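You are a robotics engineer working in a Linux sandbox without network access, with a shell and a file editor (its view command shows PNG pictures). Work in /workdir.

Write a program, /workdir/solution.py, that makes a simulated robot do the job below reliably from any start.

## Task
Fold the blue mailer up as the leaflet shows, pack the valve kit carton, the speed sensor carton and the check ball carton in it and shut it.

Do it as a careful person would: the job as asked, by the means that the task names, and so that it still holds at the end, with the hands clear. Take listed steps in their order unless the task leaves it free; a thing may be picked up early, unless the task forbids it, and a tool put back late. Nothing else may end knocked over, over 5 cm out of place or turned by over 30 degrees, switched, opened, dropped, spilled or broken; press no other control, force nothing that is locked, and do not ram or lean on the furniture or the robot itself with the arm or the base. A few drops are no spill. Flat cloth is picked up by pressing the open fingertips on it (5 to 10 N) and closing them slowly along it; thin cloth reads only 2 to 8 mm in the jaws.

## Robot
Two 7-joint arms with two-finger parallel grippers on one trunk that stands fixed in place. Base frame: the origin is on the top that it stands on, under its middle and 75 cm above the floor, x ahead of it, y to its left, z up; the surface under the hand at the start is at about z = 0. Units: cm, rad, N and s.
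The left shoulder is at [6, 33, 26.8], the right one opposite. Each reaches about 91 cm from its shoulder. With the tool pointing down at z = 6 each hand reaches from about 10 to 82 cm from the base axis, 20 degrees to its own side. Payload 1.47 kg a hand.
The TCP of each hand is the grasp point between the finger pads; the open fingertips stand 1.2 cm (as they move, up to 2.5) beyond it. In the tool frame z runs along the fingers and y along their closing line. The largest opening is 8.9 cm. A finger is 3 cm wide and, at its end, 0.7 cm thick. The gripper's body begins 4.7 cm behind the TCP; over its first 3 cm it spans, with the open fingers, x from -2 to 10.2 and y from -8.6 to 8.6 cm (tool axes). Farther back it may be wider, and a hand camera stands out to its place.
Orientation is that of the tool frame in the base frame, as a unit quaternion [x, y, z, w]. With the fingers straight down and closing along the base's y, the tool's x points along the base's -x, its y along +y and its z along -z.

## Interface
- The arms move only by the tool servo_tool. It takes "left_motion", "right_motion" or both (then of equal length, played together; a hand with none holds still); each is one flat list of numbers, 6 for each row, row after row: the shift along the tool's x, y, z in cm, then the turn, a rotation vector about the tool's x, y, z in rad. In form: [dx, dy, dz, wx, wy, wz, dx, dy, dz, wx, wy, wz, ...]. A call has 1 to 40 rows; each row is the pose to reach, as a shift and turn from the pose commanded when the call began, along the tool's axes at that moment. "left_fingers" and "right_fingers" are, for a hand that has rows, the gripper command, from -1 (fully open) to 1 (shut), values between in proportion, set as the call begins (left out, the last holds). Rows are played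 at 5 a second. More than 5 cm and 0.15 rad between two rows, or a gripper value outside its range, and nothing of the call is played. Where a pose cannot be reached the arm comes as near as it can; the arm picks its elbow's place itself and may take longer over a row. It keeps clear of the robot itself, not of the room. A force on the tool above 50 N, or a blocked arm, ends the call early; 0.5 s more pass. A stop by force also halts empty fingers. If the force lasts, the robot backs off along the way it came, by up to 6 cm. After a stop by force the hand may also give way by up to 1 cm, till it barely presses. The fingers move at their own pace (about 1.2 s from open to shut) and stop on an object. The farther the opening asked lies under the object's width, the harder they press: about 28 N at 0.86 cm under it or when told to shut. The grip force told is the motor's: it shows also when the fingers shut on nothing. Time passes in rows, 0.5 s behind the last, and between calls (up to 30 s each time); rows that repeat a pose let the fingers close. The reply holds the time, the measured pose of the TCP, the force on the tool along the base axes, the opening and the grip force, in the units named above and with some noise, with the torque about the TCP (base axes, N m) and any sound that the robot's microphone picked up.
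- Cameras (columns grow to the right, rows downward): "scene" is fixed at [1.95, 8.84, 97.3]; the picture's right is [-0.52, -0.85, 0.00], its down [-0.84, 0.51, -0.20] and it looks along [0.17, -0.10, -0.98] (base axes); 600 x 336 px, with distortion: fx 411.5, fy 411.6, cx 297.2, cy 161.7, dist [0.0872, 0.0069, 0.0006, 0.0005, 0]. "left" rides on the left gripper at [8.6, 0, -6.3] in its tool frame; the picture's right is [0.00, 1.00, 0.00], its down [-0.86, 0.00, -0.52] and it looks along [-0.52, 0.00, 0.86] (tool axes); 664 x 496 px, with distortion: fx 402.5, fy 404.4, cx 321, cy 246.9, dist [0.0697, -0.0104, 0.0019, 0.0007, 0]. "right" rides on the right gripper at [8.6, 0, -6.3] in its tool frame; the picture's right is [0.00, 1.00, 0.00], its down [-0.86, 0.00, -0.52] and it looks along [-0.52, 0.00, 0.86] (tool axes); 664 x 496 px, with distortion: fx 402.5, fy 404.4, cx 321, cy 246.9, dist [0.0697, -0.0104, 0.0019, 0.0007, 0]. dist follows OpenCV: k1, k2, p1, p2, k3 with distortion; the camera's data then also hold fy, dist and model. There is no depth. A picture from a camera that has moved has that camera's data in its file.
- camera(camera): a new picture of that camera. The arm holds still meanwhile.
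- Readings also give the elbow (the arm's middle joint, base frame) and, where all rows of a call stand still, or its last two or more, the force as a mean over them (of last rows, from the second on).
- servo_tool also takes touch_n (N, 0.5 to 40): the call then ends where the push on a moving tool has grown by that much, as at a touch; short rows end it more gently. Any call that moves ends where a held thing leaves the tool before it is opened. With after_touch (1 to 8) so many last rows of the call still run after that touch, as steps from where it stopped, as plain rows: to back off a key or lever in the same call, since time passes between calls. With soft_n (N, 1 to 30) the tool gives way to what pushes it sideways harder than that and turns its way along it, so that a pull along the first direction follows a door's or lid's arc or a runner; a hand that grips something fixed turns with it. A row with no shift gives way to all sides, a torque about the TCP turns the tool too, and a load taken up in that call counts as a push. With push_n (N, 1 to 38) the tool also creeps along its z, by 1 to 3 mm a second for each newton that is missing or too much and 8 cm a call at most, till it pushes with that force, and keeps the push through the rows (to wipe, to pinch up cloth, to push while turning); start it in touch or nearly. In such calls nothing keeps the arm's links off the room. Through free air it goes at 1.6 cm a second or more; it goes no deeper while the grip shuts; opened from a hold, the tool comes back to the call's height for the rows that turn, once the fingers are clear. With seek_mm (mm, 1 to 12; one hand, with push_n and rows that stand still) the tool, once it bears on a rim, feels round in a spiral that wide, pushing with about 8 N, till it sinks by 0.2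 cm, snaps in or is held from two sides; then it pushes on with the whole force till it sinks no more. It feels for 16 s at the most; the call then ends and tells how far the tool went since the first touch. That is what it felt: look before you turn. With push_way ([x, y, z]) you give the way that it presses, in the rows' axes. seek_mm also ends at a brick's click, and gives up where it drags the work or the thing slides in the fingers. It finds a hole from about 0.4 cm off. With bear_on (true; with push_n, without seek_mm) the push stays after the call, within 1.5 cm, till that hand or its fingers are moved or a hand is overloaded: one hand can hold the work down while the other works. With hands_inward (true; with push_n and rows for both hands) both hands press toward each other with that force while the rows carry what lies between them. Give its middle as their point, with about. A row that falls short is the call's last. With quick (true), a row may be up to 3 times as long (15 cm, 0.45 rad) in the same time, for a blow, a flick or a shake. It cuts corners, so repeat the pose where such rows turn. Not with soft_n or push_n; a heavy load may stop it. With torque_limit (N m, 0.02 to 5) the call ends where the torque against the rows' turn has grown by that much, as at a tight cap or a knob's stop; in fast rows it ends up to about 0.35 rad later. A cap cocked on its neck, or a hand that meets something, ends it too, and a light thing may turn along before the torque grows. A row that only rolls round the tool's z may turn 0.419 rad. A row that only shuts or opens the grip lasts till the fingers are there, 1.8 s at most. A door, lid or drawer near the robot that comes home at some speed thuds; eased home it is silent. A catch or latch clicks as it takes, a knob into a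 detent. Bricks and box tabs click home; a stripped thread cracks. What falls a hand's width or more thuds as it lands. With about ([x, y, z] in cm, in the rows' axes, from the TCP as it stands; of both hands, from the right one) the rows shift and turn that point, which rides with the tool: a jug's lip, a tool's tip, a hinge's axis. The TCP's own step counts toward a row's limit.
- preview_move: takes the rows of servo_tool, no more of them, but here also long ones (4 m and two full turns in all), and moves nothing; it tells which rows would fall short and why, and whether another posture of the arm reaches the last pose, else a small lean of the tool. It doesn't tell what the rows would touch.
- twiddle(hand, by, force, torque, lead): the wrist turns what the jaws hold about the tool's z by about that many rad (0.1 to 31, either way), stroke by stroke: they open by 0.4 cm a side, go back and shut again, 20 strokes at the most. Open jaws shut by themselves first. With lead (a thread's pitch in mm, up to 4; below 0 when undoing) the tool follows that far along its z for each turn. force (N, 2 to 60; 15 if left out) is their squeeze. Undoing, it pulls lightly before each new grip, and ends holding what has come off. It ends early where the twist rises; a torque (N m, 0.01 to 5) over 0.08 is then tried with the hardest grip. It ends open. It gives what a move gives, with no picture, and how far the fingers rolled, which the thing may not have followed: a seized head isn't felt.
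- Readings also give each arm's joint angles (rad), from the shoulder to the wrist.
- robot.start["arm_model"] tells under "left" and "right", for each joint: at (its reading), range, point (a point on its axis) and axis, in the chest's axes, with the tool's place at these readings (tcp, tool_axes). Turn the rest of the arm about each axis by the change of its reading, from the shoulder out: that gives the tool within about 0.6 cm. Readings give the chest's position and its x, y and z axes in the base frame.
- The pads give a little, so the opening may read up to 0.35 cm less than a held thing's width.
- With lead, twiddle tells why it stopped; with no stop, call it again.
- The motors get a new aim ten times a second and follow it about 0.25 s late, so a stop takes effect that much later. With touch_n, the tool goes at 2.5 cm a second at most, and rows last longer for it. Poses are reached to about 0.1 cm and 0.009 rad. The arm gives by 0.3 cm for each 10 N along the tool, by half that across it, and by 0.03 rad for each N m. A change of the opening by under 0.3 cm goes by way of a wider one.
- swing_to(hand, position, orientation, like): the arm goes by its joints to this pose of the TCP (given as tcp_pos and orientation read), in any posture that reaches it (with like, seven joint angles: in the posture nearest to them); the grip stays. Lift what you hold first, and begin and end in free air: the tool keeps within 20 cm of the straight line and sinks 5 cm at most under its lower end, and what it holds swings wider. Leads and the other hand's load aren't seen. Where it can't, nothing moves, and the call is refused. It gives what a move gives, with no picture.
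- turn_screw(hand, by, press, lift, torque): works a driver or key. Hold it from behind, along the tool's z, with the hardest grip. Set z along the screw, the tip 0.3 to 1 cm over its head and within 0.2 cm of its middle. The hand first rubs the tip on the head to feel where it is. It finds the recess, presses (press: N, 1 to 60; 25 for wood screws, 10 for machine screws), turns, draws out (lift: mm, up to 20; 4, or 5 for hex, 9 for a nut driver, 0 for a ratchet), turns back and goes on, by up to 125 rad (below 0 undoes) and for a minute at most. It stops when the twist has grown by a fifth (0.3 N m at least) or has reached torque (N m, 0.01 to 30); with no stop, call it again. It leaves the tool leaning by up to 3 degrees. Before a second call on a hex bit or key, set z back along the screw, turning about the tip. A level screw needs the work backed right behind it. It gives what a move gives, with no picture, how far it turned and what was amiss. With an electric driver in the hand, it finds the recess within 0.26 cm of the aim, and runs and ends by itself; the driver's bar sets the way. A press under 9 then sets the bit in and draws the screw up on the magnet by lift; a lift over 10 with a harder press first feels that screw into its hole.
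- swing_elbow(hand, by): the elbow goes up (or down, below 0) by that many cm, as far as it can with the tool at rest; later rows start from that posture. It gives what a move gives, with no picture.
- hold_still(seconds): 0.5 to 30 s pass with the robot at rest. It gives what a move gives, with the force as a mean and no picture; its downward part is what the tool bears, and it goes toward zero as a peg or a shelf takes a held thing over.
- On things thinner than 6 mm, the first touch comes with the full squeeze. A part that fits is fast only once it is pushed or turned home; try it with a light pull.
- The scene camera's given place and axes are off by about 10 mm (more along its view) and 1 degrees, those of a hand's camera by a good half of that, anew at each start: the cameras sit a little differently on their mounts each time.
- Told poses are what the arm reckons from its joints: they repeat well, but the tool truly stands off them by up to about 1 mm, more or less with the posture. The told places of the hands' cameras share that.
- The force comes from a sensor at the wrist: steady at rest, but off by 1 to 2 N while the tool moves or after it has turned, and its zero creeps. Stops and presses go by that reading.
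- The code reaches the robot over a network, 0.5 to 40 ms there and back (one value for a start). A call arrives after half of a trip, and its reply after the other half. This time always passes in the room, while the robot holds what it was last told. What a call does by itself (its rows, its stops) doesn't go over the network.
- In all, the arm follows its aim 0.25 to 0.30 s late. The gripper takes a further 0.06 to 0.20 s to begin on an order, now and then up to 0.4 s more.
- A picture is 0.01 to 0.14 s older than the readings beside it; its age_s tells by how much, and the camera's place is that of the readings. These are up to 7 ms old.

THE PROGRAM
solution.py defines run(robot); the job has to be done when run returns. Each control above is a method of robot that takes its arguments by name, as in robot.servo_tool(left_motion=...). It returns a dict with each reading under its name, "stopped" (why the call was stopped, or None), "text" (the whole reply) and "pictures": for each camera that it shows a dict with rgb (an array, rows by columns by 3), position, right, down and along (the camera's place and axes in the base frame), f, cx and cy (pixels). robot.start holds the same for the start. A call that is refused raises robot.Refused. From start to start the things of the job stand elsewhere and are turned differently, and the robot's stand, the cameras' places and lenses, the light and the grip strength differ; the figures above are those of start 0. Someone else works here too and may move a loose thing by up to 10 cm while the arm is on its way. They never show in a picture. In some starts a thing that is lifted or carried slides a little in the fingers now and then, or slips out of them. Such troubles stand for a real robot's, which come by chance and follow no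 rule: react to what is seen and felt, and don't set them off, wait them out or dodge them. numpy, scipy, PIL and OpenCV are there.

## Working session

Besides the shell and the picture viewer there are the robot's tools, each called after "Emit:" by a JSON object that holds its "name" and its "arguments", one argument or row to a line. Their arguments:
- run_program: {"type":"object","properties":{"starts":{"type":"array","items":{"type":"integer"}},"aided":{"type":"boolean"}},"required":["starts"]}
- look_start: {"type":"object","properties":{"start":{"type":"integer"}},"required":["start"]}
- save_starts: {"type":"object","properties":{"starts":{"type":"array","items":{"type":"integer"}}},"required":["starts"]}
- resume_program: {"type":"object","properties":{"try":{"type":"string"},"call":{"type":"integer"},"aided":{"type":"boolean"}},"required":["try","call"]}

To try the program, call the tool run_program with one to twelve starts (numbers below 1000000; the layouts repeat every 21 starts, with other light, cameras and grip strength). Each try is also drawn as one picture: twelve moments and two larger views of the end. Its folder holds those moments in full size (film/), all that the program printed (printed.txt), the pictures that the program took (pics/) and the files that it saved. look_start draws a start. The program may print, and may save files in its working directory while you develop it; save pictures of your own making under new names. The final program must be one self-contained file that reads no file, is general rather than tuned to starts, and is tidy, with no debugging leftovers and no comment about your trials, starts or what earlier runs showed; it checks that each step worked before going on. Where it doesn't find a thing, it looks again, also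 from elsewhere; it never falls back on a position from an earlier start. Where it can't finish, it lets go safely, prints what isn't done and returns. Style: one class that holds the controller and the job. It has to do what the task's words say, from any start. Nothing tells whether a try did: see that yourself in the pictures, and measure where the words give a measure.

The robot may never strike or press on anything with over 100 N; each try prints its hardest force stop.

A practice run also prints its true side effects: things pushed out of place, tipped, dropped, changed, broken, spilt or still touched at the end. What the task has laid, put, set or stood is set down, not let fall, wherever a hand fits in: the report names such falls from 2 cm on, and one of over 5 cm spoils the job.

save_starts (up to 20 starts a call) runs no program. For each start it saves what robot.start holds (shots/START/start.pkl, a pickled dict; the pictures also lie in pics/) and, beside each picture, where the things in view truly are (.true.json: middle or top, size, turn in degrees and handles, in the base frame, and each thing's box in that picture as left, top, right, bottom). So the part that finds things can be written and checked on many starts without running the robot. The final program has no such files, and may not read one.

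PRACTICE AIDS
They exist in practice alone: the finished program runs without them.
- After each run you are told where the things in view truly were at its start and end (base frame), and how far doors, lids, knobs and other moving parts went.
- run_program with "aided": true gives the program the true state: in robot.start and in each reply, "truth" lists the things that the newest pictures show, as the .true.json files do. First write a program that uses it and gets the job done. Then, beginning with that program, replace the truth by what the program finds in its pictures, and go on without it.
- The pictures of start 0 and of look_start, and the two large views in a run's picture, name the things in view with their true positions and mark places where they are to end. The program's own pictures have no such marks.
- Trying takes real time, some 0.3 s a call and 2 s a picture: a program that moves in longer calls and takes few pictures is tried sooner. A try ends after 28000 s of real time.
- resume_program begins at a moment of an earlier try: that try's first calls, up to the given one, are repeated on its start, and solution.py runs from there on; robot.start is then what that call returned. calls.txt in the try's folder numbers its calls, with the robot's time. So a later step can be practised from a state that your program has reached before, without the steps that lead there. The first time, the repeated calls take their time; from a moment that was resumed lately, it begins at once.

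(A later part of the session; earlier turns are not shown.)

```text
truly, at the start (base frame, cm): blue mailer middle [13.3, 14.3, 0.2], turned -108.0 degrees; valve kit carton middle [33.1, 47.9, 0.9], turned -45.0 degrees; blue mailer inside top [13.7, 14.2, 0.3], turned -108.0 degrees; speed sensor carton middle [26.8, -11.4, 0.9], turned 97.0 degrees; check ball carton middle [10.4, -14.6, 0.8], turned -129.0 degrees; leaflet middle [51.3, 18.5, 13.3], turned -92.0 degrees; blue mailer tuck flap middle [37.1, 6.7, 0.2], turned to 0.0 degrees (shut 90.0, open 0.0); blue mailer lid middle [29.4, 9.2, 0.2], turned to 0.0 degrees (shut 90.0, open 0.0); blue mailer left lid wing middle [32.7, 19.2, 0.2], turned to 0.0 degrees (shut 90.0, open 0.0); blue mailer right lid wing middle [26.2, -0.9, 0.2], turned to 0.0 degrees (shut 90.0, open 0.0); blue mailer back wall middle [21.5, 11.7, 0.2], turned to -0.0 degrees (shut 90.0, open 0.0); blue mailer left back ear middle [24.8, 22.6, 0.2], turned to -0.0 degrees (shut 90.0, open 0.0); blue mailer left inner wall middle [19.2, 32.8, 0.2], turned to -0.0 degrees (shut 90.0, open 0.0); blue mailer right back ear middle [17.8, 0.9, 0.2], turned to -0.0 degrees (shut 90.0, open 0.0); blue mailer left wall top middle [18.2, 29.6, 0.2], turned to -0.0 degrees (shut 90.0, open 0.0); blue mailer left outer wall middle [17.1, 26.2, 0.2], turned to 0.0 degrees (shut 90.0, open 0.0)
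truly, at the end (base frame, cm): blue mailer left wall top middle [25.7, 8.6, 6.5], turned to 81.0 degrees (shut 90.0, open 0.0); blue mailer left lid wing middle [25.7, 7.6, 3.9], turned to 93.5 degrees (shut 90.0, open 0.0); blue mailer lid middle [25.2, -0.4, 6.2], turned to 91.4 degrees (shut 90.0, open 0.0); blue mailer left inner wall middle [25.7, 8.2, 3.5], turned to 98.3 degrees (shut 90.0, open 0.0); blue mailer left outer wall middle [25.7, 8.9, 3.3], turned to 89.6 degrees (shut 90.0, open 0.0); blue mailer right wall top middle [24.6, -9.4, 6.5], turned to 80.9 degrees (shut 90.0, open 0.0); blue mailer front wall middle [19.7, -0.1, 3.3], turned to 89.3 degrees (shut 90.0, open 0.0); blue mailer tuck flap middle [20.0, -0.1, 3.2], turned to 88.2 degrees (shut 90.0, open 0.0); blue mailer right outer wall middle [24.6, -9.7, 3.3], turned to 89.6 degrees (shut 90.0, open 0.0); blue mailer right lid wing middle [24.8, -8.4, 3.9], turned to 95.5 degrees (shut 90.0, open 0.0); blue mailer right inner wall middle [24.6, -9.0, 3.5], turned to 98.3 degrees (shut 90.0, open 0.0); blue mailer right front ear middle [21.5, -9.2, 3.2], turned to 89.5 degrees (shut 90.0, open 0.0); blue mailer back wall middle [30.5, -0.7, 3.3], turned to 91.1 degrees (shut 90.0, open 0.0); leaflet middle [51.3, 18.5, 13.3], turned -92.0 degrees
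truly, parts that move: blue mailer tuck flap turns from 90 (shut) to 0 (open) degrees: 0 at the start, 0 to 116.8 on the way, 88.2 at the end; blue mailer lid turns from 90 (shut) to 0 (open) degrees: 0 at the start, -1.5 to 91.4 on the way, 91.4 at the end; blue mailer left lid wing turns from 90 (shut) to 0 (open) degrees: 0 at the start, -0.2 to 172 on the way, 93.5 at the end; blue mailer right lid wing turns from 90 (shut) to 0 (open) degrees: 0 at the start, 0 to 172 on the way, 95.5 at the end; blue mailer back wall turns from 90 (shut) to 0 (open) degrees: -0 at the start, -0 to 149.3 on the way, 91.1 at the end; blue mailer left back ear turns from 90 (shut) to 0 (open) degrees: -0 at the start, -33.6 to 145.5 on the way, 89.5 at the end; blue mailer left inner wall turns from 90 (shut) to 0 (open) degrees: -0 at the start, -0 to 109.8 on the way, 98.3 at the end; blue mailer right back ear turns from 90 (shut) to 0 (open) degrees: -0 at the start, -33.6 to 146.7 on the way, 89.5 at the end

start 103: the program ran to its end; ended at 257 s after 131 calls; force stops 0; side effects: none; picture: runs/088_start103/film.png
truly, at the start (base frame, cm): blue mailer middle [6.1, 17.2, 0.2], turned -89.0 degrees; valve kit carton middle [27.5, 46.5, 0.9], turned -143.0 degrees; blue mailer inside top [6.5, 17.2, 0.3], turned -89.0 degrees; speed sensor carton middle [34.2, -10.1, 0.9], turned -81.0 degrees; check ball carton middle [16.0, -4.0, 0.8], turned 106.0 degrees; leaflet middle [51.0, 22.2, 13.3], turned -85.0 degrees; blue mailer tuck flap middle [31.0, 17.8, 0.2], turned to 0.0 degrees (shut 90.0, open 0.0); blue mailer left lid wing middle [22.8, 28.1, 0.2], turned to 0.0 degrees (shut 90.0, open 0.0); blue mailer right lid wing middle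 [23.3, 7.1, 0.2], turned to 0.0 degrees (shut 90.0, open 0.0); blue mailer lid middle [23.0, 17.6, 0.2], turned to 0.0 degrees (shut 90.0, open 0.0); blue mailer left back ear middle [14.2, 28.8, 0.2], turned to -0.0 degrees (shut 90.0, open 0.0); blue mailer right back ear middle [14.7, 6.0, 0.2], turned to -0.0 degrees (shut 90.0, open 0.0)
truly, at the end (base frame, cm): blue mailer middle [25.2, 1.1, 0.2], turned -91.0 degrees; valve kit carton middle [27.5, 46.5, 0.9], turned -143.0 degrees; blue mailer inside top [25.6, 1.0, 0.3], turned -91.0 degrees; blue mailer tuck flap middle [41.1, 0.8, 16.6], turned to 5.0 degrees (shut 90.0, open 0.0); blue mailer lid middle [37.0, 0.9, 9.8], turned to 0.9 degrees (shut 90.0, open 0.0); blue mailer right lid wing middle [36.8, -9.7, 9.8], turned to 0.6 degrees (shut 90.0, open 0.0); blue mailer left lid wing middle [37.1, 11.4, 9.8], turned to 0.6 degrees (shut 90.0, open 0.0); blue mailer right front ear middle [18.8, -10.2, 3.1], turned to -10.0 degrees (shut 90.0, open 0.0); blue mailer right back ear middle [32.1, -10.4, 2.7], turned to 0.3 degrees (shut 90.0, open 0.0); blue mailer right inner wall middle [24.9, -18.4, 0.2], turned to 0.2 degrees (shut 90.0, open 0.0); blue mailer right wall top middle [24.9, -14.9, 0.2], turned to -0.2 degrees (shut 90.0, open 0.0); blue mailer right outer wall middle [25.0, -11.4, 0.2], turned to 0.0 degrees (shut 90.0, open 0.0); blue mailer back wall middle [32.4, 0.9, 2.8], turned to 56.2 degrees (shut 90.0, open 0.0); blue mailer front wall middle [19.4, 1.2, 3.2], turned to 82.2 degrees (shut 90.0, open 0.0); blue mailer left back ear middle [32.5, 12.3, 2.7], turned to 0.2 degrees (shut 90.0, open 0.0); leaflet middle [51.0, 22.2, 13.3], turned -85.0 degrees
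truly, parts that move: blue mailer tuck flap turns from 90 (shut) to 0 (open) degrees: 0 at the start, -0.1 to 89.2 on the way, 5 at the end; blue mailer left lid wing turns from 90 (shut) to 0 (open) degrees: 0 at the start, 0 to 0.7 on the way, 0.6 at the end; blue mailer right lid wing turns from 90 (shut) to 0 (open) degrees: 0 at the start, 0 to 0.6 on the way, 0.6 at the end; blue mailer lid turns from 90 (shut) to 0 (open) degrees: 0 at the start, -0.2 to 3.8 on the way, 0.9 at the end; blue mailer left back ear turns from 90 (shut) to 0 (open) degrees: -0 at the start, -0 to 0.2 on the way, 0.2 at the end; blue mailer right back ear turns from 90 (shut) to 0 (open) degrees: -0 at the start, -0 to 0.3 on the way, 0.3 at the end; blue mailer left outer wall turns from 90 (shut) to 0 (open) degrees: 0 at the start, 0 to 0.3 on the way, 0.1 at the end; blue mailer back wall turns from 90 (shut) to 0 (open) degrees: -0 at the start, -0.1 to 59.5 on the way, 56.2 at the end
Stopped: stopped in row 2 (right hand): the arm was blocked (arm near the robot's body); the commanded pose is now the measured one. Not done: fold the back wall, fold the left ears, fold the right ears, fold the right side wall, fold the left side wall, pack the valve kit carton, pack the speed sensor carton, pack the check ball carton, fold the wings and the flap, shut the lid.

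start 104: the program ran to its end; ended at 489 s after 240 calls; force stops 1, the hardest at 50 N; side effects: none; picture: runs/088_start104/film.png
truly, at the start (base frame, cm): blue mailer middle [8.0, 16.7, 0.2], turned -98.0 degrees; valve kit carton middle [24.2, 47.5, 0.9], turned -54.0 degrees; blue mailer inside top [8.4, 16.7, 0.3], turned -98.0 degrees; speed sensor carton middle [34.9, -1.3, 0.9], turned 91.0 degrees; check ball carton middle [31.2, -11.4, 0.8], turned 122.0 degrees; leaflet middle [50.6, 16.9, 13.3], turned -83.0 degrees; blue mailer tuck flap middle [32.7, 13.4, 0.2], turned to 0.0 degrees (shut 90.0, open 0.0); blue mailer right lid wing middle [23.4, 4.0, 0.2], turned to 0.0 degrees (shut 90.0, open 0.0); blue mailer lid middle [24.8, 14.4, 0.2], turned to 0.0 degrees (shut 90.0, open 0.0); blue mailer left lid wing middle [26.2, 24.9, 0.2], turned to 0.0 degrees (shut 90.0, open 0.0); blue mailer left back ear middle [17.9, 26.9, 0.2], turned to -0.0 degrees (shut 90.0, open 0.0); blue mailer back wall middle [16.5, 15.6, 0.2], turned to -0.0 degrees (shut 90.0, open 0.0); blue mailer right back ear middle [14.8, 4.3, 0.2], turned to -0.0 degrees (shut 90.0, open 0.0); blue mailer left inner wall middle [10.6, 36.0, 0.2], turned to -0.0 degrees (shut 90.0, open 0.0); blue mailer left wall top middle [10.1, 32.6, 0.2], turned to -0.0 degrees (shut 90.0, open 0.0); blue mailer left outer wall middle [9.7, 29.1, 0.2], turned to 0.0 degrees (shut 90.0, open 0.0)
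truly, at the end (base frame, cm): blue mailer middle [29.0, 5.2, 0.2], turned -93.0 degrees; valve kit carton middle [24.2, 47.5, 0.9], turned -54.0 degrees; blue mailer inside top [29.4, 5.2, 0.3], turned -93.0 degrees; speed sensor carton middle [33.0, -33.5, 0.9], turned -30.0 degrees; blue mailer tuck flap middle [36.2, 4.8, 19.6], turned to 3.9 degrees (shut 90.0, open 0.0); blue mailer right lid wing middle [35.1, -5.6, 11.7], turned to 0.2 degrees (shut 90.0, open 0.0); blue mailer left lid wing middle [36.1, 15.4, 11.7], turned to 0.2 degrees (shut 90.0, open 0.0); blue mailer lid middle [35.6, 4.9, 11.6], turned to 0.5 degrees (shut 90.0, open 0.0); blue mailer right inner wall middle [28.4, -9.1, 4.7], turned to 73.8 degrees (shut 90.0, open 0.0); blue mailer left front ear middle [25.4, 15.4, 3.6], turned to 65.0 degrees (shut 90.0, open 0.0); blue mailer right front ear middle [24.7, -4.1, 3.7], turned to 78.3 degrees (shut 90.0, open 0.0); blue mailer left back ear middle [32.9, 14.6, 3.4], turned to 76.3 degrees (shut 90.0, open 0.0); blue mailer right back ear middle [32.0, -4.6, 3.4], turned to 74.6 degrees (shut 90.0, open 0.0); blue mailer back wall middle [34.8, 4.9, 3.3], turned to 84.0 degrees (shut 90.0, open 0.0); blue mailer front wall middle [22.8, 5.5, 3.2], turned to 75.0 degrees (shut 90.0, open 0.0); blue mailer right outer wall middle [28.5, -7.2, 0.8], turned to 12.4 degrees (shut 90.0, open 0.0)
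truly, parts that move: blue mailer tuck flap turns from 90 (shut) to 0 (open) degrees: 0 at the start, 0 to 89.4 on the way, 3.9 at the end; blue mailer right lid wing turns from 90 (shut) to 0 (open) degrees: 0 at the start, 0 to 0.7 on the way, 0.2 at the end; blue mailer lid turns from 90 (shut) to 0 (open) degrees: 0 at the start, -0.3 to 4.1 on the way, 0.5 at the end; blue mailer left lid wing turns from 90 (shut) to 0 (open) degrees: 0 at the start, 0 to 0.7 on the way, 0.2 at the end; blue mailer left back ear turns from 90 (shut) to 0 (open) degrees: -0 at the start, -29.6 to 148.5 on the way, 76.3 at the end; blue mailer back wall turns from 90 (shut) to 0 (open) degrees: -0 at the start, -0.1 to 148.2 on the way, 84 at the end; blue mailer right back ear turns from 90 (shut) to 0 (open) degrees: -0 at the start, -29.6 to 148.3 on the way, 74.6 at the end; blue mailer left inner wall turns from 90 (shut) to 0 (open) degrees: -0 at the start, -0 to -0 on the way, -0 at the end
Stopped: the tabs of the right side wall did not click home. Not done: fold the right side wall, fold the left side wall, pack the valve kit carton, pack the speed sensor carton, pack the check ball carton, fold the wings and the flap, shut the lid.

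start 105: the program ran to its end; ended at 771 s after 370 calls; force stops 0; side effects: none; picture: runs/088_start105/film.png
truly, at the start (base frame, cm): blue mailer middle [13.0, -0.9, 0.2], turned -92.0 degrees; valve kit carton middle [23.6, 23.8, 0.9], turned -110.0 degrees; blue mailer inside top [13.4, -0.9, 0.3], turned -92.0 degrees; speed sensor carton middle [32.5, -20.9, 0.9], turned 63.0 degrees; check ball carton middle [23.1, -22.9, 0.8], turned 168.0 degrees; leaflet middle [51.6, 3.6, 13.3], turned -95.0 degrees; blue mailer tuck flap middle [38.0, -1.7, 0.2], turned to 0.0 degrees (shut 90.0, open 0.0); blue mailer left lid wing middle [30.3, 9.1, 0.2], turned to 0.0 degrees (shut 90.0, open 0.0); blue mailer lid middle [29.9, -1.4, 0.2], turned to 0.0 degrees (shut 90.0, open 0.0); blue mailer left back ear middle [21.8, 10.2, 0.2], turned to -0.0 degrees (shut 90.0, open 0.0); blue mailer back wall middle [21.6, -1.2, 0.2], turned to -0.0 degrees (shut 90.0, open 0.0); blue mailer right lid wing middle [29.6, -11.9, 0.2], turned to 0.0 degrees (shut 90.0, open 0.0); blue mailer right back ear middle [21.0, -12.5, 0.2], turned to -0.0 degrees (shut 90.0, open 0.0); blue mailer left outer wall middle [13.4, 11.6, 0.2], turned to 0.0 degrees (shut 90.0, open 0.0); blue mailer left wall top middle [13.5, 15.1, 0.2], turned to -0.0 degrees (shut 90.0, open 0.0); blue mailer left inner wall middle [13.6, 18.5, 0.2], turned to -0.0 degrees (shut 90.0, open 0.0)
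truly, at the end (base frame, cm): blue mailer middle [24.8, -0.6, 0.2], turned -91.0 degrees; blue mailer left wall top middle [25.0, 8.4, 6.5], turned to 80.9 degrees (shut 90.0, open 0.0); blue mailer left lid wing middle [25.1, 7.4, 3.9], turned to 93.9 degrees (shut 90.0, open 0.0); blue mailer lid middle [24.9, -0.6, 6.2], turned to 91.3 degrees (shut 90.0, open 0.0); blue mailer left inner wall middle [25.0, 8.0, 3.5], turned to 98.4 degrees (shut 90.0, open 0.0); blue mailer left outer wall middle [25.0, 8.8, 3.3], turned to 89.6 degrees (shut 90.0, open 0.0); blue mailer right wall top middle [24.7, -9.6, 6.5], turned to 80.1 degrees (shut 90.0, open 0.0); blue mailer front wall middle [19.4, -0.5, 3.3], turned to 89.1 degrees (shut 90.0, open 0.0); blue mailer tuck flap middle [19.7, -0.5, 3.2], turned to 88.3 degrees (shut 90.0, open 0.0); blue mailer right outer wall middle [24.6, -9.9, 3.3], turned to 89.6 degrees (shut 90.0, open 0.0); blue mailer right lid wing middle [24.8, -8.6, 3.9], turned to 94.7 degrees (shut 90.0, open 0.0); blue mailer right inner wall middle [24.7, -9.2, 3.5], turned to 99.1 degrees (shut 90.0, open 0.0); blue mailer right front ear middle [21.6, -9.5, 3.2], turned to 89.5 degrees (shut 90.0, open 0.0); blue mailer back wall middle [30.2, -0.7, 3.3], turned to 91.2 degrees (shut 90.0, open 0.0); leaflet middle [51.6, 3.6, 13.3], turned -95.0 degrees
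truly, parts that move: blue mailer tuck flap turns from 90 (shut) to 0 (open) degrees: 0 at the start, 0 to 114.4 on the way, 88.3 at the end; blue mailer left lid wing turns from 90 (shut) to 0 (open) degrees: 0 at the start, -0.1 to 172 on the way, 93.9 at the end; blue mailer lid turns from 90 (shut) to 0 (open) degrees: 0 at the start, -0.6 to 91.3 on the way, 91.3 at the end; blue mailer left back ear turns from 90 (shut) to 0 (open) degrees: -0 at the start, -29.1 to 145.6 on the way, 89.5 at the end; blue mailer back wall turns from 90 (shut) to 0 (open) degrees: -0 at the start, -0 to 148.2 on the way, 91.2 at the end; blue mailer right lid wing turns from 90 (shut) to 0 (open) degrees: 0 at the start, 0 to 172 on the way, 94.7 at the end; blue mailer right back ear turns from 90 (shut) to 0 (open) degrees: -0 at the start, -29.1 to 146.7 on the way, 89.5 at the end; blue mailer left outer wall turns from 90 (shut) to 0 (open) degrees: 0 at the start, -0.1 to 90.4 on the way, 89.6 at the end

start 106: the program ran to its end; ended at 797 s after 371 calls; force stops 0; side effects: none; picture: runs/088_start106/film.png
truly, at the start (base frame, cm): blue mailer middle [12.8, 11.1, 0.2], turned -93.0 degrees; valve kit carton middle [35.3, 51.9, 0.9], turned -10.0 degrees; blue mailer inside top [13.2, 11.1, 0.3], turned -93.0 degrees; speed sensor carton middle [9.3, -19.6, 0.9], turned -83.0 degrees; check ball carton middle [17.1, -22.8, 0.8], turned -149.0 degrees; leaflet middle [51.4, 17.5, 13.3], turned -92.0 degrees; blue mailer tuck flap middle [37.7, 9.6, 0.2], turned to 0.0 degrees (shut 90.0, open 0.0); blue mailer right lid wing middle [29.1, -0.4, 0.2], turned to 0.0 degrees (shut 90.0, open 0.0); blue mailer lid middle [29.7, 10.1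, 0.2], turned to 0.0 degrees (shut 90.0, open 0.0); blue mailer right back ear middle [20.5, -0.8, 0.2], turned to -0.0 degrees (shut 90.0, open 0.0); blue mailer left lid wing middle [30.3, 20.6, 0.2], turned to 0.0 degrees (shut 90.0, open 0.0); blue mailer back wall middle [21.3, 10.6, 0.2], turned to -0.0 degrees (shut 90.0, open 0.0); blue mailer left back ear middle [21.8, 21.9, 0.2], turned to -0.0 degrees (shut 90.0, open 0.0); blue mailer right outer wall middle [12.1, -1.4, 0.2], turned to 0.0 degrees (shut 90.0, open 0.0); blue mailer right wall top middle [11.9, -4.9, 0.2], turned to -0.0 degrees (shut 90.0, open 0.0); blue mailer right inner wall middle [11.7, -8.3, 0.2], turned to -0.0 degrees (shut 90.0, open 0.0)
truly, at the end (base frame, cm): blue mailer middle [24.9, -0.8, 0.2], turned -91.0 degrees; blue mailer left wall top middle [25.1, 8.2, 6.5], turned to 80.7 degrees (shut 90.0, open 0.0); blue mailer left lid wing middle [25.2, 7.2, 3.9], turned to 93.8 degrees (shut 90.0, open 0.0); blue mailer lid middle [25.0, -0.8, 6.2], turned to 91.3 degrees (shut 90.0, open 0.0); blue mailer left inner wall middle [25.1, 7.8, 3.5], turned to 98.5 degrees (shut 90.0, open 0.0); blue mailer left outer wall middle [25.1, 8.5, 3.3], turned to 89.6 degrees (shut 90.0, open 0.0); blue mailer right wall top middle [24.8, -9.8, 6.5], turned to 81.5 degrees (shut 90.0, open 0.0); blue mailer front wall middle [19.5, -0.7, 3.3], turned to 89.1 degrees (shut 90.0, open 0.0); blue mailer tuck flap middle [19.8, -0.7, 3.2], turned to 88.3 degrees (shut 90.0, open 0.0); blue mailer right outer wall middle [24.8, -10.2, 3.3], turned to 89.6 degrees (shut 90.0, open 0.0); blue mailer right lid wing middle [24.9, -8.7, 3.9], turned to 97.4 degrees (shut 90.0, open 0.0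); blue mailer right inner wall middle [24.8, -9.5, 3.5], turned to 97.8 degrees (shut 90.0, open 0.0); blue mailer back wall middle [30.3, -0.9, 3.3], turned to 91.2 degrees (shut 90.0, open 0.0); blue mailer right front ear middle [21.8, -9.8, 3.2], turned to 89.5 degrees (shut 90.0, open 0.0); leaflet middle [51.4, 17.5, 13.3], turned -92.0 degrees
truly, parts that move: blue mailer tuck flap turns from 90 (shut) to 0 (open) degrees: 0 at the start, -0.1 to 113.2 on the way, 88.3 at the end; blue mailer right lid wing turns from 90 (shut) to 0 (open) degrees: 0 at the start, 0 to 172 on the way, 97.4 at the end; blue mailer lid turns from 90 (shut) to 0 (open) degrees: 0 at the start, -0.6 to 91.3 on the way, 91.3 at the end; blue mailer right back ear turns from 90 (shut) to 0 (open) degrees: -0 at the start, -28.2 to 147.2 on the way, 89.5 at the end; blue mailer left lid wing turns from 90 (shut) to 0 (open) degrees: 0 at the start, 0 to 172 on the way, 93.8 at the end; blue mailer back wall turns from 90 (shut) to 0 (open) degrees: -0 at the start, -0 to 147.8 on the way, 91.2 at the end; blue mailer left back ear turns from 90 (shut) to 0 (open) degrees: -0 at the start, -28.2 to 147.1 on the way, 89.5 at the end; blue mailer right outer wall turns from 90 (shut) to 0 (open) degrees: 0 at the start, -0.1 to 90.4 on the way, 89.6 at the end

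start 107: the program ran to its end; ended at 792 s after 381 calls; force stops 0; side effects: none; picture: runs/088_start107/film.png
truly, at the start (base frame, cm): blue mailer middle [11.5, 16.3, 0.2], turned -101.0 degrees; valve kit carton middle [28.3, 40.2, 0.9], turned 177.0 degrees; blue mailer inside top [11.9, 16.3, 0.3], turned -101.0 degrees; speed sensor carton middle [31.8, -6.4, 0.9], turned -177.0 degrees; check ball carton middle [7.5, -21.1, 0.8], turned 20.0 degrees; leaflet middle [50.9, 8.9, 13.3], turned -86.0 degrees; blue mailer tuck flap middle [36.0, 11.5, 0.2], turned to 0.0 degrees (shut 90.0, open 0.0); blue mailer lid middle [28.2, 13.1, 0.2], turned to 0.0 degrees (shut 90.0, open 0.0); blue mailer right lid wing middle [26.1, 2.7, 0.2], turned to 0.0 degrees (shut 90.0, open 0.0); blue mailer left lid wing middle [30.2, 23.4, 0.2], turned to 0.0 degrees (shut 90.0, open 0.0); blue mailer left inner wall middle [15.3, 35.4, 0.2], turned to -0.0 degrees (shut 90.0, open 0.0); blue mailer left wall top middle [14.6, 32.0, 0.2], turned to -0.0 degrees (shut 90.0, open 0.0); blue mailer left back ear middle [22.0, 25.9, 0.2], turned to -0.0 degrees (shut 90.0, open 0.0); blue mailer back wall middle [19.9, 14.7, 0.2], turned to -0.0 degrees (shut 90.0, open 0.0); blue mailer right back ear middle [17.6, 3.6, 0.2], turned to -0.0 degrees (shut 90.0, open 0.0)
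truly, at the end (base frame, cm): blue mailer left wall top middle [25.9, 8.8, 6.5], turned to 81.7 degrees (shut 90.0, open 0.0); blue mailer left lid wing middle [25.9, 7.7, 3.9], turned to 94.9 degrees (shut 90.0, open 0.0); blue mailer lid middle [25.4, -0.3, 6.2], turned to 91.5 degrees (shut 90.0, open 0.0); blue mailer left inner wall middle [25.8, 8.4, 3.5], turned to 97.6 degrees (shut 90.0, open 0.0); blue mailer left outer wall middle [25.9, 9.1, 3.3], turned to 89.6 degrees (shut 90.0, open 0.0); blue mailer right wall top middle [24.9, -9.3, 6.5], turned to 80.7 degrees (shut 90.0, open 0.0); blue mailer front wall middle [20.0, 0.0, 3.3], turned to 89.4 degrees (shut 90.0, open 0.0); blue mailer tuck flap middle [20.3, 0.0, 3.2], turned to 88.0 degrees (shut 90.0, open 0.0); blue mailer right outer wall middle [24.9, -9.6, 3.3], turned to 89.6 degrees (shut 90.0, open 0.0); blue mailer right lid wing middle [25.1, -8.2, 3.9], turned to 95.0 degrees (shut 90.0, open 0.0); blue mailer right inner wall middle [24.9, -8.9, 3.5], turned to 98.5 degrees (shut 90.0, open 0.0); blue mailer right front ear middle [21.8, -9.1, 3.2], turned to 89.5 degrees (shut 90.0, open 0.0); blue mailer back wall middle [30.7, -0.5, 3.3], turned to 91.0 degrees (shut 90.0, open 0.0); leaflet middle [50.9, 8.9, 13.3], turned -86.0 degrees
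truly, parts that move: blue mailer tuck flap turns from 90 (shut) to 0 (open) degrees: 0 at the start, 0 to 115.7 on the way, 88 at the end; blue mailer lid turns from 90 (shut) to 0 (open) degrees: 0 at the start, -0.8 to 91.6 on the way, 91.5 at the end; blue mailer right lid wing turns from 90 (shut) to 0 (open) degrees: 0 at the start, 0 to 172 on the way, 95 at the end; blue mailer left lid wing turns from 90 (shut) to 0 (open) degrees: 0 at the start, 0 to 172 on the way, 94.9 at the end; blue mailer left inner wall turns from 90 (shut) to 0 (open) degrees: -0 at the start, -0 to 109.9 on the way, 97.6 at the end; blue mailer left wall top turns from 90 (shut) to 0 (open) degrees: -0 at the start, -0 to 96.9 on the way, 81.7 at the end; blue mailer left back ear turns from 90 (shut) to 0 (open) degrees: -0 at the start, -31.4 to 149.1 on the way, 89.5 at the end; blue mailer back wall turns from 90 (shut) to 0 (open) degrees: -0 at the start, -0 to 148.7 on the way, 91 at the end

start 108: the program ran to its end; ended at 743 s after 362 calls; force stops 0; side effects: none; picture: runs/088_start108/film.png
truly, at the start (base frame, cm): blue mailer middle [7.4, -16.5, 0.2], turned -98.0 degrees; valve kit carton middle [37.7, 21.1, 0.9], turned 109.0 degrees; blue mailer inside top [7.8, -16.5, 0.3], turned -98.0 degrees; speed sensor carton middle [24.8, -39.0, 0.9], turned -95.0 degrees; check ball carton middle [12.6, -48.0, 0.8], turned 12.0 degrees; leaflet middle [50.1, -7.0, 13.3], turned -93.0 degrees; blue mailer left lid wing middle [25.7, -8.5, 0.2], turned to 0.0 degrees (shut 90.0, open 0.0); blue mailer tuck flap middle [32.1, -20.1, 0.2], turned to 0.0 degrees (shut 90.0, open 0.0); blue mailer lid middle [24.2, -18.9, 0.2], turned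 to 0.0 degrees (shut 90.0, open 0.0); blue mailer left back ear middle [17.4, -6.4, 0.2], turned to 0.0 degrees (shut 90.0, open 0.0)
truly, at the end (base frame, cm): blue mailer left wall top middle [26.1, 8.7, 6.5], turned to 81.3 degrees (shut 90.0, open 0.0); blue mailer left lid wing middle [26.2, 7.7, 3.9], turned to 93.9 degrees (shut 90.0, open 0.0); blue mailer lid middle [25.6, -0.3, 6.2], turned to 91.5 degrees (shut 90.0, open 0.0); blue mailer left inner wall middle [26.1, 8.3, 3.5], turned to 98.0 degrees (shut 90.0, open 0.0); blue mailer left front ear middle [23.0, 8.9, 3.2], turned to 89.5 degrees (shut 90.0, open 0.0); blue mailer left outer wall middle [26.1, 9.0, 3.3], turned to 89.6 degrees (shut 90.0, open 0.0); blue mailer right wall top middle [25.0, -9.3, 6.5], turned to 81.0 degrees (shut 90.0, open 0.0); blue mailer front wall middle [20.1, 0.0, 3.3], turned to 89.4 degrees (shut 90.0, open 0.0); blue mailer tuck flap middle [20.4, 0.0, 3.2], turned to 88.1 degrees (shut 90.0, open 0.0); blue mailer right outer wall middle [25.0, -9.6, 3.3], turned to 89.6 degrees (shut 90.0, open 0.0); blue mailer right lid wing middle [25.2, -8.3, 3.9], turned to 95.9 degrees (shut 90.0, open 0.0); blue mailer right inner wall middle [25.0, -8.9, 3.5], turned to 98.3 degrees (shut 90.0, open 0.0); blue mailer right front ear middle [22.0, -9.1, 3.2], turned to 89.5 degrees (shut 90.0, open 0.0); blue mailer back wall middle [30.9, -0.6, 3.3], turned to 91.0 degrees (shut 90.0, open 0.0); leaflet middle [50.1, -7.0, 13.3], turned -93.0 degrees
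truly, parts that move: blue mailer left lid wing turns from 90 (shut) to 0 (open) degrees: 0 at the start, 0 to 172 on the way, 93.9 at the end; blue mailer tuck flap turns from 90 (shut) to 0 (open) degrees: 0 at the start, 0 to 115.6 on the way, 88.1 at the end; blue mailer lid turns from 90 (shut) to 0 (open) degrees: 0 at the start, -0.7 to 91.5 on the way, 91.5 at the end; blue mailer left back ear turns from 90 (shut) to 0 (open) degrees: 0 at the start, -30.8 to 145.6 on the way, 89.5 at the end; blue mailer back wall turns from 90 (shut) to 0 (open) degrees: -0 at the start, -0 to 148.4 on the way, 91 at the end; blue mailer left outer wall turns from 90 (shut) to 0 (open) degrees: 0 at the start, -0.1 to 90.4 on the way, 89.6 at the end; blue mailer left inner wall turns from 90 (shut) to 0 (open) degrees: -0 at the start, -0 to 109.2 on the way, 98 at the end; blue mailer left wall top turns from 90 (shut) to 0 (open) degrees: -0 at the start, -0 to 91.7 on the way, 81.3 at the end

start 109: the program ran to its end; ended at 957 s after 455 calls; force stops 0; side effects: none; picture: runs/088_start109/film.png
truly, at the start (base frame, cm): blue mailer middle [11.3, 15.6, 0.2], turned -97.0 degrees; valve kit carton middle [24.6, 45.2, 0.9], turned 72.0 degrees; blue mailer inside top [11.7, 15.5, 0.3], turned -97.0 degrees; speed sensor carton middle [13.0, -15.2, 0.9], turned -73.0 degrees; leaflet middle [51.6, 21.7, 13.3], turned -91.0 degrees; blue mailer tuck flap middle [36.1, 12.6, 0.2], turned to 0.0 degrees (shut 90.0, open 0.0); blue mailer right lid wing middle [26.9, 3.1, 0.2], turned to 0.0 degrees (shut 90.0, open 0.0); blue mailer lid middle [28.1, 13.5, 0.2], turned to 0.0 degrees (shut 90.0, open 0.0); blue mailer left lid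 wing middle [29.4, 24.0, 0.2], turned to 0.0 degrees (shut 90.0, open 0.0); blue mailer right back ear middle [18.3, 3.3, 0.2], turned to -0.0 degrees (shut 90.0, open 0.0); blue mailer back wall middle [19.8, 14.5, 0.2], turned to -0.0 degrees (shut 90.0, open 0.0); blue mailer left inner wall middle [13.6, 34.8, 0.2], turned to -0.0 degrees (shut 90.0, open 0.0); blue mailer left back ear middle [21.0, 25.9, 0.2], turned to -0.0 degrees (shut 90.0, open 0.0)
truly, at the end (base frame, cm): blue mailer left wall top middle [25.0, 8.4, 6.5], turned to 81.4 degrees (shut 90.0, open 0.0); blue mailer left lid wing middle [25.1, 7.4, 3.9], turned to 94.0 degrees (shut 90.0, open 0.0); blue mailer lid middle [24.7, -0.6, 6.2], turned to 91.3 degrees (shut 90.0, open 0.0); blue mailer left inner wall middle [25.0, 8.0, 3.5], turned to 97.9 degrees (shut 90.0, open 0.0); blue mailer left front ear middle [22.0, 8.5, 3.2], turned to 89.5 degrees (shut 90.0, open 0.0); blue mailer left outer wall middle [25.0, 8.7, 3.3], turned to 89.6 degrees (shut 90.0, open 0.0); blue mailer right wall top middle [24.3, -9.6, 6.5], turned to 86.6 degrees (shut 90.0, open 0.0); blue mailer front wall middle [19.2, -0.4, 3.3], turned to 89.1 degrees (shut 90.0, open 0.0); blue mailer tuck flap middle [19.5, -0.4, 3.2], turned to 88.3 degrees (shut 90.0, open 0.0); blue mailer right outer wall middle [24.3, -10.0, 3.3], turned to 89.6 degrees (shut 90.0, open 0.0); blue mailer right lid wing middle [24.4, -8.6, 3.9], turned to 95.7 degrees (shut 90.0, open 0.0); blue mailer right inner wall middle [24.3, -9.3, 3.4], turned to 92.7 degrees (shut 90.0, open 0.0); blue mailer right front ear middle [21.2, -9.5, 3.2], turned to 89.5 degrees (shut 90.0, open 0.0); blue mailer back wall middle [30.0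, -0.8, 3.3], turned to 91.2 degrees (shut 90.0, open 0.0); leaflet middle [51.6, 21.7, 13.3], turned -91.0 degrees
truly, parts that move: blue mailer tuck flap turns from 90 (shut) to 0 (open) degrees: 0 at the start, -0.1 to 116.2 on the way, 88.3 at the end; blue mailer right lid wing turns from 90 (shut) to 0 (open) degrees: 0 at the start, -0.2 to 172 on the way, 95.7 at the end; blue mailer lid turns from 90 (shut) to 0 (open) degrees: 0 at the start, -0.4 to 91.3 on the way, 91.3 at the end; blue mailer left lid wing turns from 90 (shut) to 0 (open) degrees: 0 at the start, 0 to 172 on the way, 94 at the end; blue mailer right back ear turns from 90 (shut) to 0 (open) degrees: -0 at the start, -28.9 to 148.9 on the way, 89.5 at the end; blue mailer back wall turns from 90 (shut) to 0 (open) degrees: -0 at the start, -0 to 148.1 on the way, 91.2 at the end; blue mailer left inner wall turns from 90 (shut) to 0 (open) degrees: -0 at the start, -0 to 110 on the way, 97.9 at the end; blue mailer left back ear turns from 90 (shut) to 0 (open) degrees: -0 at the start, -28.9 to 148.5 on the way, 89.5 at the end

start 110: the program ran to its end; ended at 763 s after 354 calls; force stops 0; side effects: none; picture: runs/088_start110/film.png
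truly, at the start (base frame, cm): blue mailer middle [12.0, 14.6, 0.2], turned -98.0 degrees; valve kit carton middle [31.0, 44.3, 0.9], turned 118.0 degrees; blue mailer inside top [12.4, 14.5, 0.3], turned -98.0 degrees; speed sensor carton middle [25.7, -13.6, 0.9], turned -97.0 degrees; check ball carton middle [8.6, -13.8, 0.8], turned -161.0 degrees; leaflet middle [50.5, 15.9, 13.3], turned -83.0 degrees; blue mailer tuck flap middle [36.8, 11.1, 0.2], turned to 0.0 degrees (shut 90.0, open 0.0); blue mailer right lid wing middle [27.4, 1.8, 0.2], turned to 0.0 degrees (shut 90.0, open 0.0); blue mailer lid middle [28.8, 12.2, 0.2], turned to 0.0 degrees (shut 90.0, open 0.0); blue mailer left lid wing middle [30.3, 22.7, 0.2], turned to 0.0 degrees (shut 90.0, open 0.0); blue mailer right back ear middle [18.8, 2.2, 0.2], turned to -0.0 degrees (shut 90.0, open 0.0); blue mailer back wall middle [20.5, 13.4, 0.2], turned to -0.0 degrees (shut 90.0, open 0.0); blue mailer left back ear middle [21.9, 24.7, 0.2], turned to -0.0 degrees (shut 90.0, open 0.0); blue mailer right outer wall middle [10.3, 2.2, 0.2], turned to 0.0 degrees (shut 90.0, open 0.0); blue mailer right wall top middle [9.8, -1.2, 0.2], turned to -0.0 degrees (shut 90.0, open 0.0); blue mailer right inner wall middle [9.3, -4.6, 0.2], turned to -0.0 degrees (shut 90.0, open 0.0)
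truly, at the end (base frame, cm): blue mailer left wall top middle [24.9, 8.7, 6.5], turned to 80.8 degrees (shut 90.0, open 0.0); blue mailer left lid wing middle [25.0, 7.7, 3.9], turned to 94.3 degrees (shut 90.0, open 0.0); blue mailer lid middle [24.9, -0.3, 6.2], turned to 91.3 degrees (shut 90.0, open 0.0); blue mailer left inner wall middle [24.9, 8.3, 3.5], turned to 98.4 degrees (shut 90.0, open 0.0); blue mailer left front ear middle [21.8, 8.7, 3.2], turned to 89.5 degrees (shut 90.0, open 0.0); blue mailer left outer wall middle [24.9, 9.0, 3.3], turned to 89.6 degrees (shut 90.0, open 0.0); blue mailer right wall top middle [24.8, -9.3, 6.5], turned to 80.6 degrees (shut 90.0, open 0.0); blue mailer front wall middle [19.4, -0.3, 3.3], turned to 89.1 degrees (shut 90.0, open 0.0); blue mailer tuck flap middle [19.7, -0.3, 3.2], turned to 88.3 degrees (shut 90.0, open 0.0); blue mailer right outer wall middle [24.8, -9.7, 3.3], turned to 89.6 degrees (shut 90.0, open 0.0); blue mailer right lid wing middle [25.0, -8.3, 3.9], turned to 95.0 degrees (shut 90.0, open 0.0); blue mailer right inner wall middle [24.8, -9.0, 3.5], turned to 98.7 degrees (shut 90.0, open 0.0); blue mailer right front ear middle [21.8, -9.3, 3.2], turned to 89.5 degrees (shut 90.0, open 0.0); blue mailer back wall middle [30.2, -0.3, 3.3], turned to 91.2 degrees (shut 90.0, open 0.0); leaflet middle [50.5, 15.9, 13.3], turned -83.0 degrees
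truly, parts that move: blue mailer tuck flap turns from 90 (shut) to 0 (open) degrees: 0 at the start, 0 to 117.3 on the way, 88.3 at the end; blue mailer right lid wing turns from 90 (shut) to 0 (open) degrees: 0 at the start, 0 to 172 on the way, 95 at the end; blue mailer lid turns from 90 (shut) to 0 (open) degrees: 0 at the start, -0.8 to 91.3 on the way, 91.3 at the end; blue mailer left lid wing turns from 90 (shut) to 0 (open) degrees: 0 at the start, 0 to 172 on the way, 94.3 at the end; blue mailer right back ear turns from 90 (shut) to 0 (open) degrees: -0 at the start, -28.4 to 148 on the way, 89.5 at the end; blue mailer back wall turns from 90 (shut) to 0 (open) degrees: -0 at the start, -0 to 148 on the way, 91.2 at the end; blue mailer left back ear turns from 90 (shut) to 0 (open) degrees: -0 at the start, -28.4 to 146.5 on the way, 89.5 at the end; blue mailer right outer wall turns from 90 (shut) to 0 (open) degrees: 0 at the start, -1.9 to 90.4 on the way, 89.6 at the end
```

```bash
cd /workdir; tail -14 runs/088_start103/calls.txt; ls runs/088_start103/pics | tail -3; ls runs/088_start104/pics | tail -8; grep -n camera runs/088_start104/calls.txt | tail -6; tail -3 runs/088_start104/calls.txt; grep camera runs/088_start109/calls.txt | awk '{printf "%s ", $1}'; echo; grep camera runs/088_start110/calls.txt | awk '{printf "%s ", $1}'
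```

```text
118 231.2 s servo_tool
119 233.8 s servo_tool
120 235.7 s servo_tool
121 237.7 s servo_tool
122 237.7 s camera
123 241.1 s servo_tool
124 241.1 s camera
125 245.9 s servo_tool
126 246.5 s servo_tool
127 247.3 s servo_tool
128 249.3 s servo_tool
129 250.8 s servo_tool
130 253.2 s servo_tool
131 256.6 s servo_tool
150_left.png
153_left.json
153_left.png
196_right.json
196_right.png
208_right.json
208_right.png
216_left.json
216_left.png
220_right.json
220_right.png
152:152 311.0 s camera
157:157 322.7 s camera
162:162 333.1 s camera
172:172 362.2 s camera
180:180 380.2 s camera
183:183 385.1 s camera
238 484.3 s servo_tool
239 486.2 s servo_tool
240 488.9 s servo_tool
6 7 9 10 13 22 24 34 37 38 50 51 53 54 56 57 60 77 85 93 95 103 112 119 124 130 135 140 145 151 156 161 171 179 182 212 234 239 249 254 263 265 274 279 289 300 306 311 321 326 335 337 347 351 360 371 377 381 392 397 403 416 422 436 451 
6 7 9 10 13 22 24 34 36 37 49 50 52 53 55 56 59 76 84 92 94 102 111 118 123 129 134 139 144 150 155 160 170 178 181 211 233 239 250 256 261 272 278 281 291 296 302 315 321 335 350 
```

View /workdir/runs/088_start103/film.png

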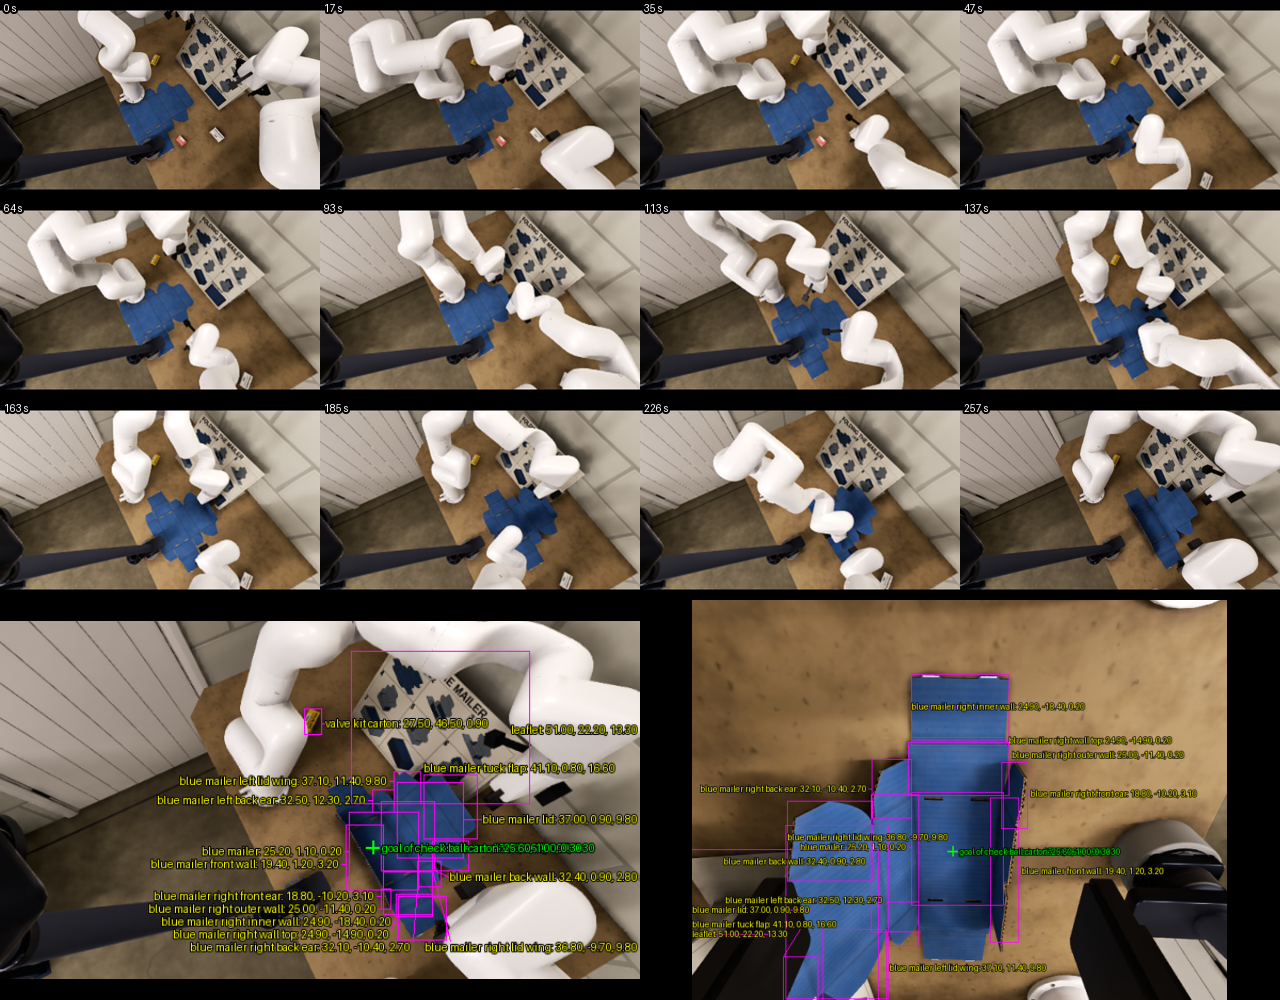

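```bash
cd /workdir && ls && ls runs | tail -15 && wc -l src/*.py && cat dev/b && cat dev/xb && cat dev/c && cat dev/g
```

```text
__pycache__
bak
dev
pics
runs
shots
solution.py
src
start0
tmp
087_start96
087_start97
087_start98
088_start100
088_start101
088_start102
088_start103
088_start104
088_start105
088_start106
088_start107
088_start108
088_start109
088_start110
088_start99
  147 src/a_head.py
  199 src/b_move.py
  344 src/c_see.py
  240 src/d_cartons.py
  565 src/e_fold.py
 1495 total
#!/bin/bash
# dev/b            -> final solution.py ; dev/b dev [file] -> with logging wrapper and run() from file/stdin
cd /workdir
if [ -z "$1" ]; then cat src/*.py > solution.py; else cat src/*.py dev/wrap.py > solution.py; if [ -n "$2" ]; then cat $2 >> solution.py; else cat >> solution.py; fi; fi
python3 -m py_compile solution.py
#!/bin/bash
cd /workdir; cat dev/xh.py dev/x.py > tmp/xx.py; dev/b dev tmp/xx.py
#!/bin/bash
# dev/c run start step [width]: compact log of one step
awk -v k=$3 '$1=="====="{on=($2==k)} on' /workdir/runs/$1_start$2/log.txt | sed -E 's/<[^ ]*//; s/stopped in row ([0-9]+) \((left|right) hand\): /STOP\1 /; s/ was asked.*(as far along as|as far a|as far along a)//; s/; the commanded pose is now.*one//; s/the held thing left the tool/LEFT/; s/\. +/ /g; s/\.\]/]/; s/ +/ /g; s/ J\[[^]]*\]//; s/:[0-9]+ ([lr]) / \1 /; s/-0([] ])/0\1/g; s/\[ /[/g; s/ \]/]/g' | cut -c1-${4:-130}
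#!/bin/bash
# dev/g run start from to [width]: log lines of calls from..to
awk -v a=$3 -v b=$4 '{n=($1=="*")?$2:$1; if (n ~ /^[0-9]+$/) cur=n+0; if (cur>=a && cur<=b) print}' /workdir/runs/$1_start$2/log.txt | sed -E 's/<[^ ]*//; s/stopped in row ([0-9]+) \((left|right) hand\): /STOP\1 /; s/ was asked; the commanded pose now lies on the row.s line, as far along as//; s/; the commanded pose is now the measured one//; s/\. +/ /g; s/\.\]/]/; s/ +/ /g' | cut -c1-${5:-150}
```

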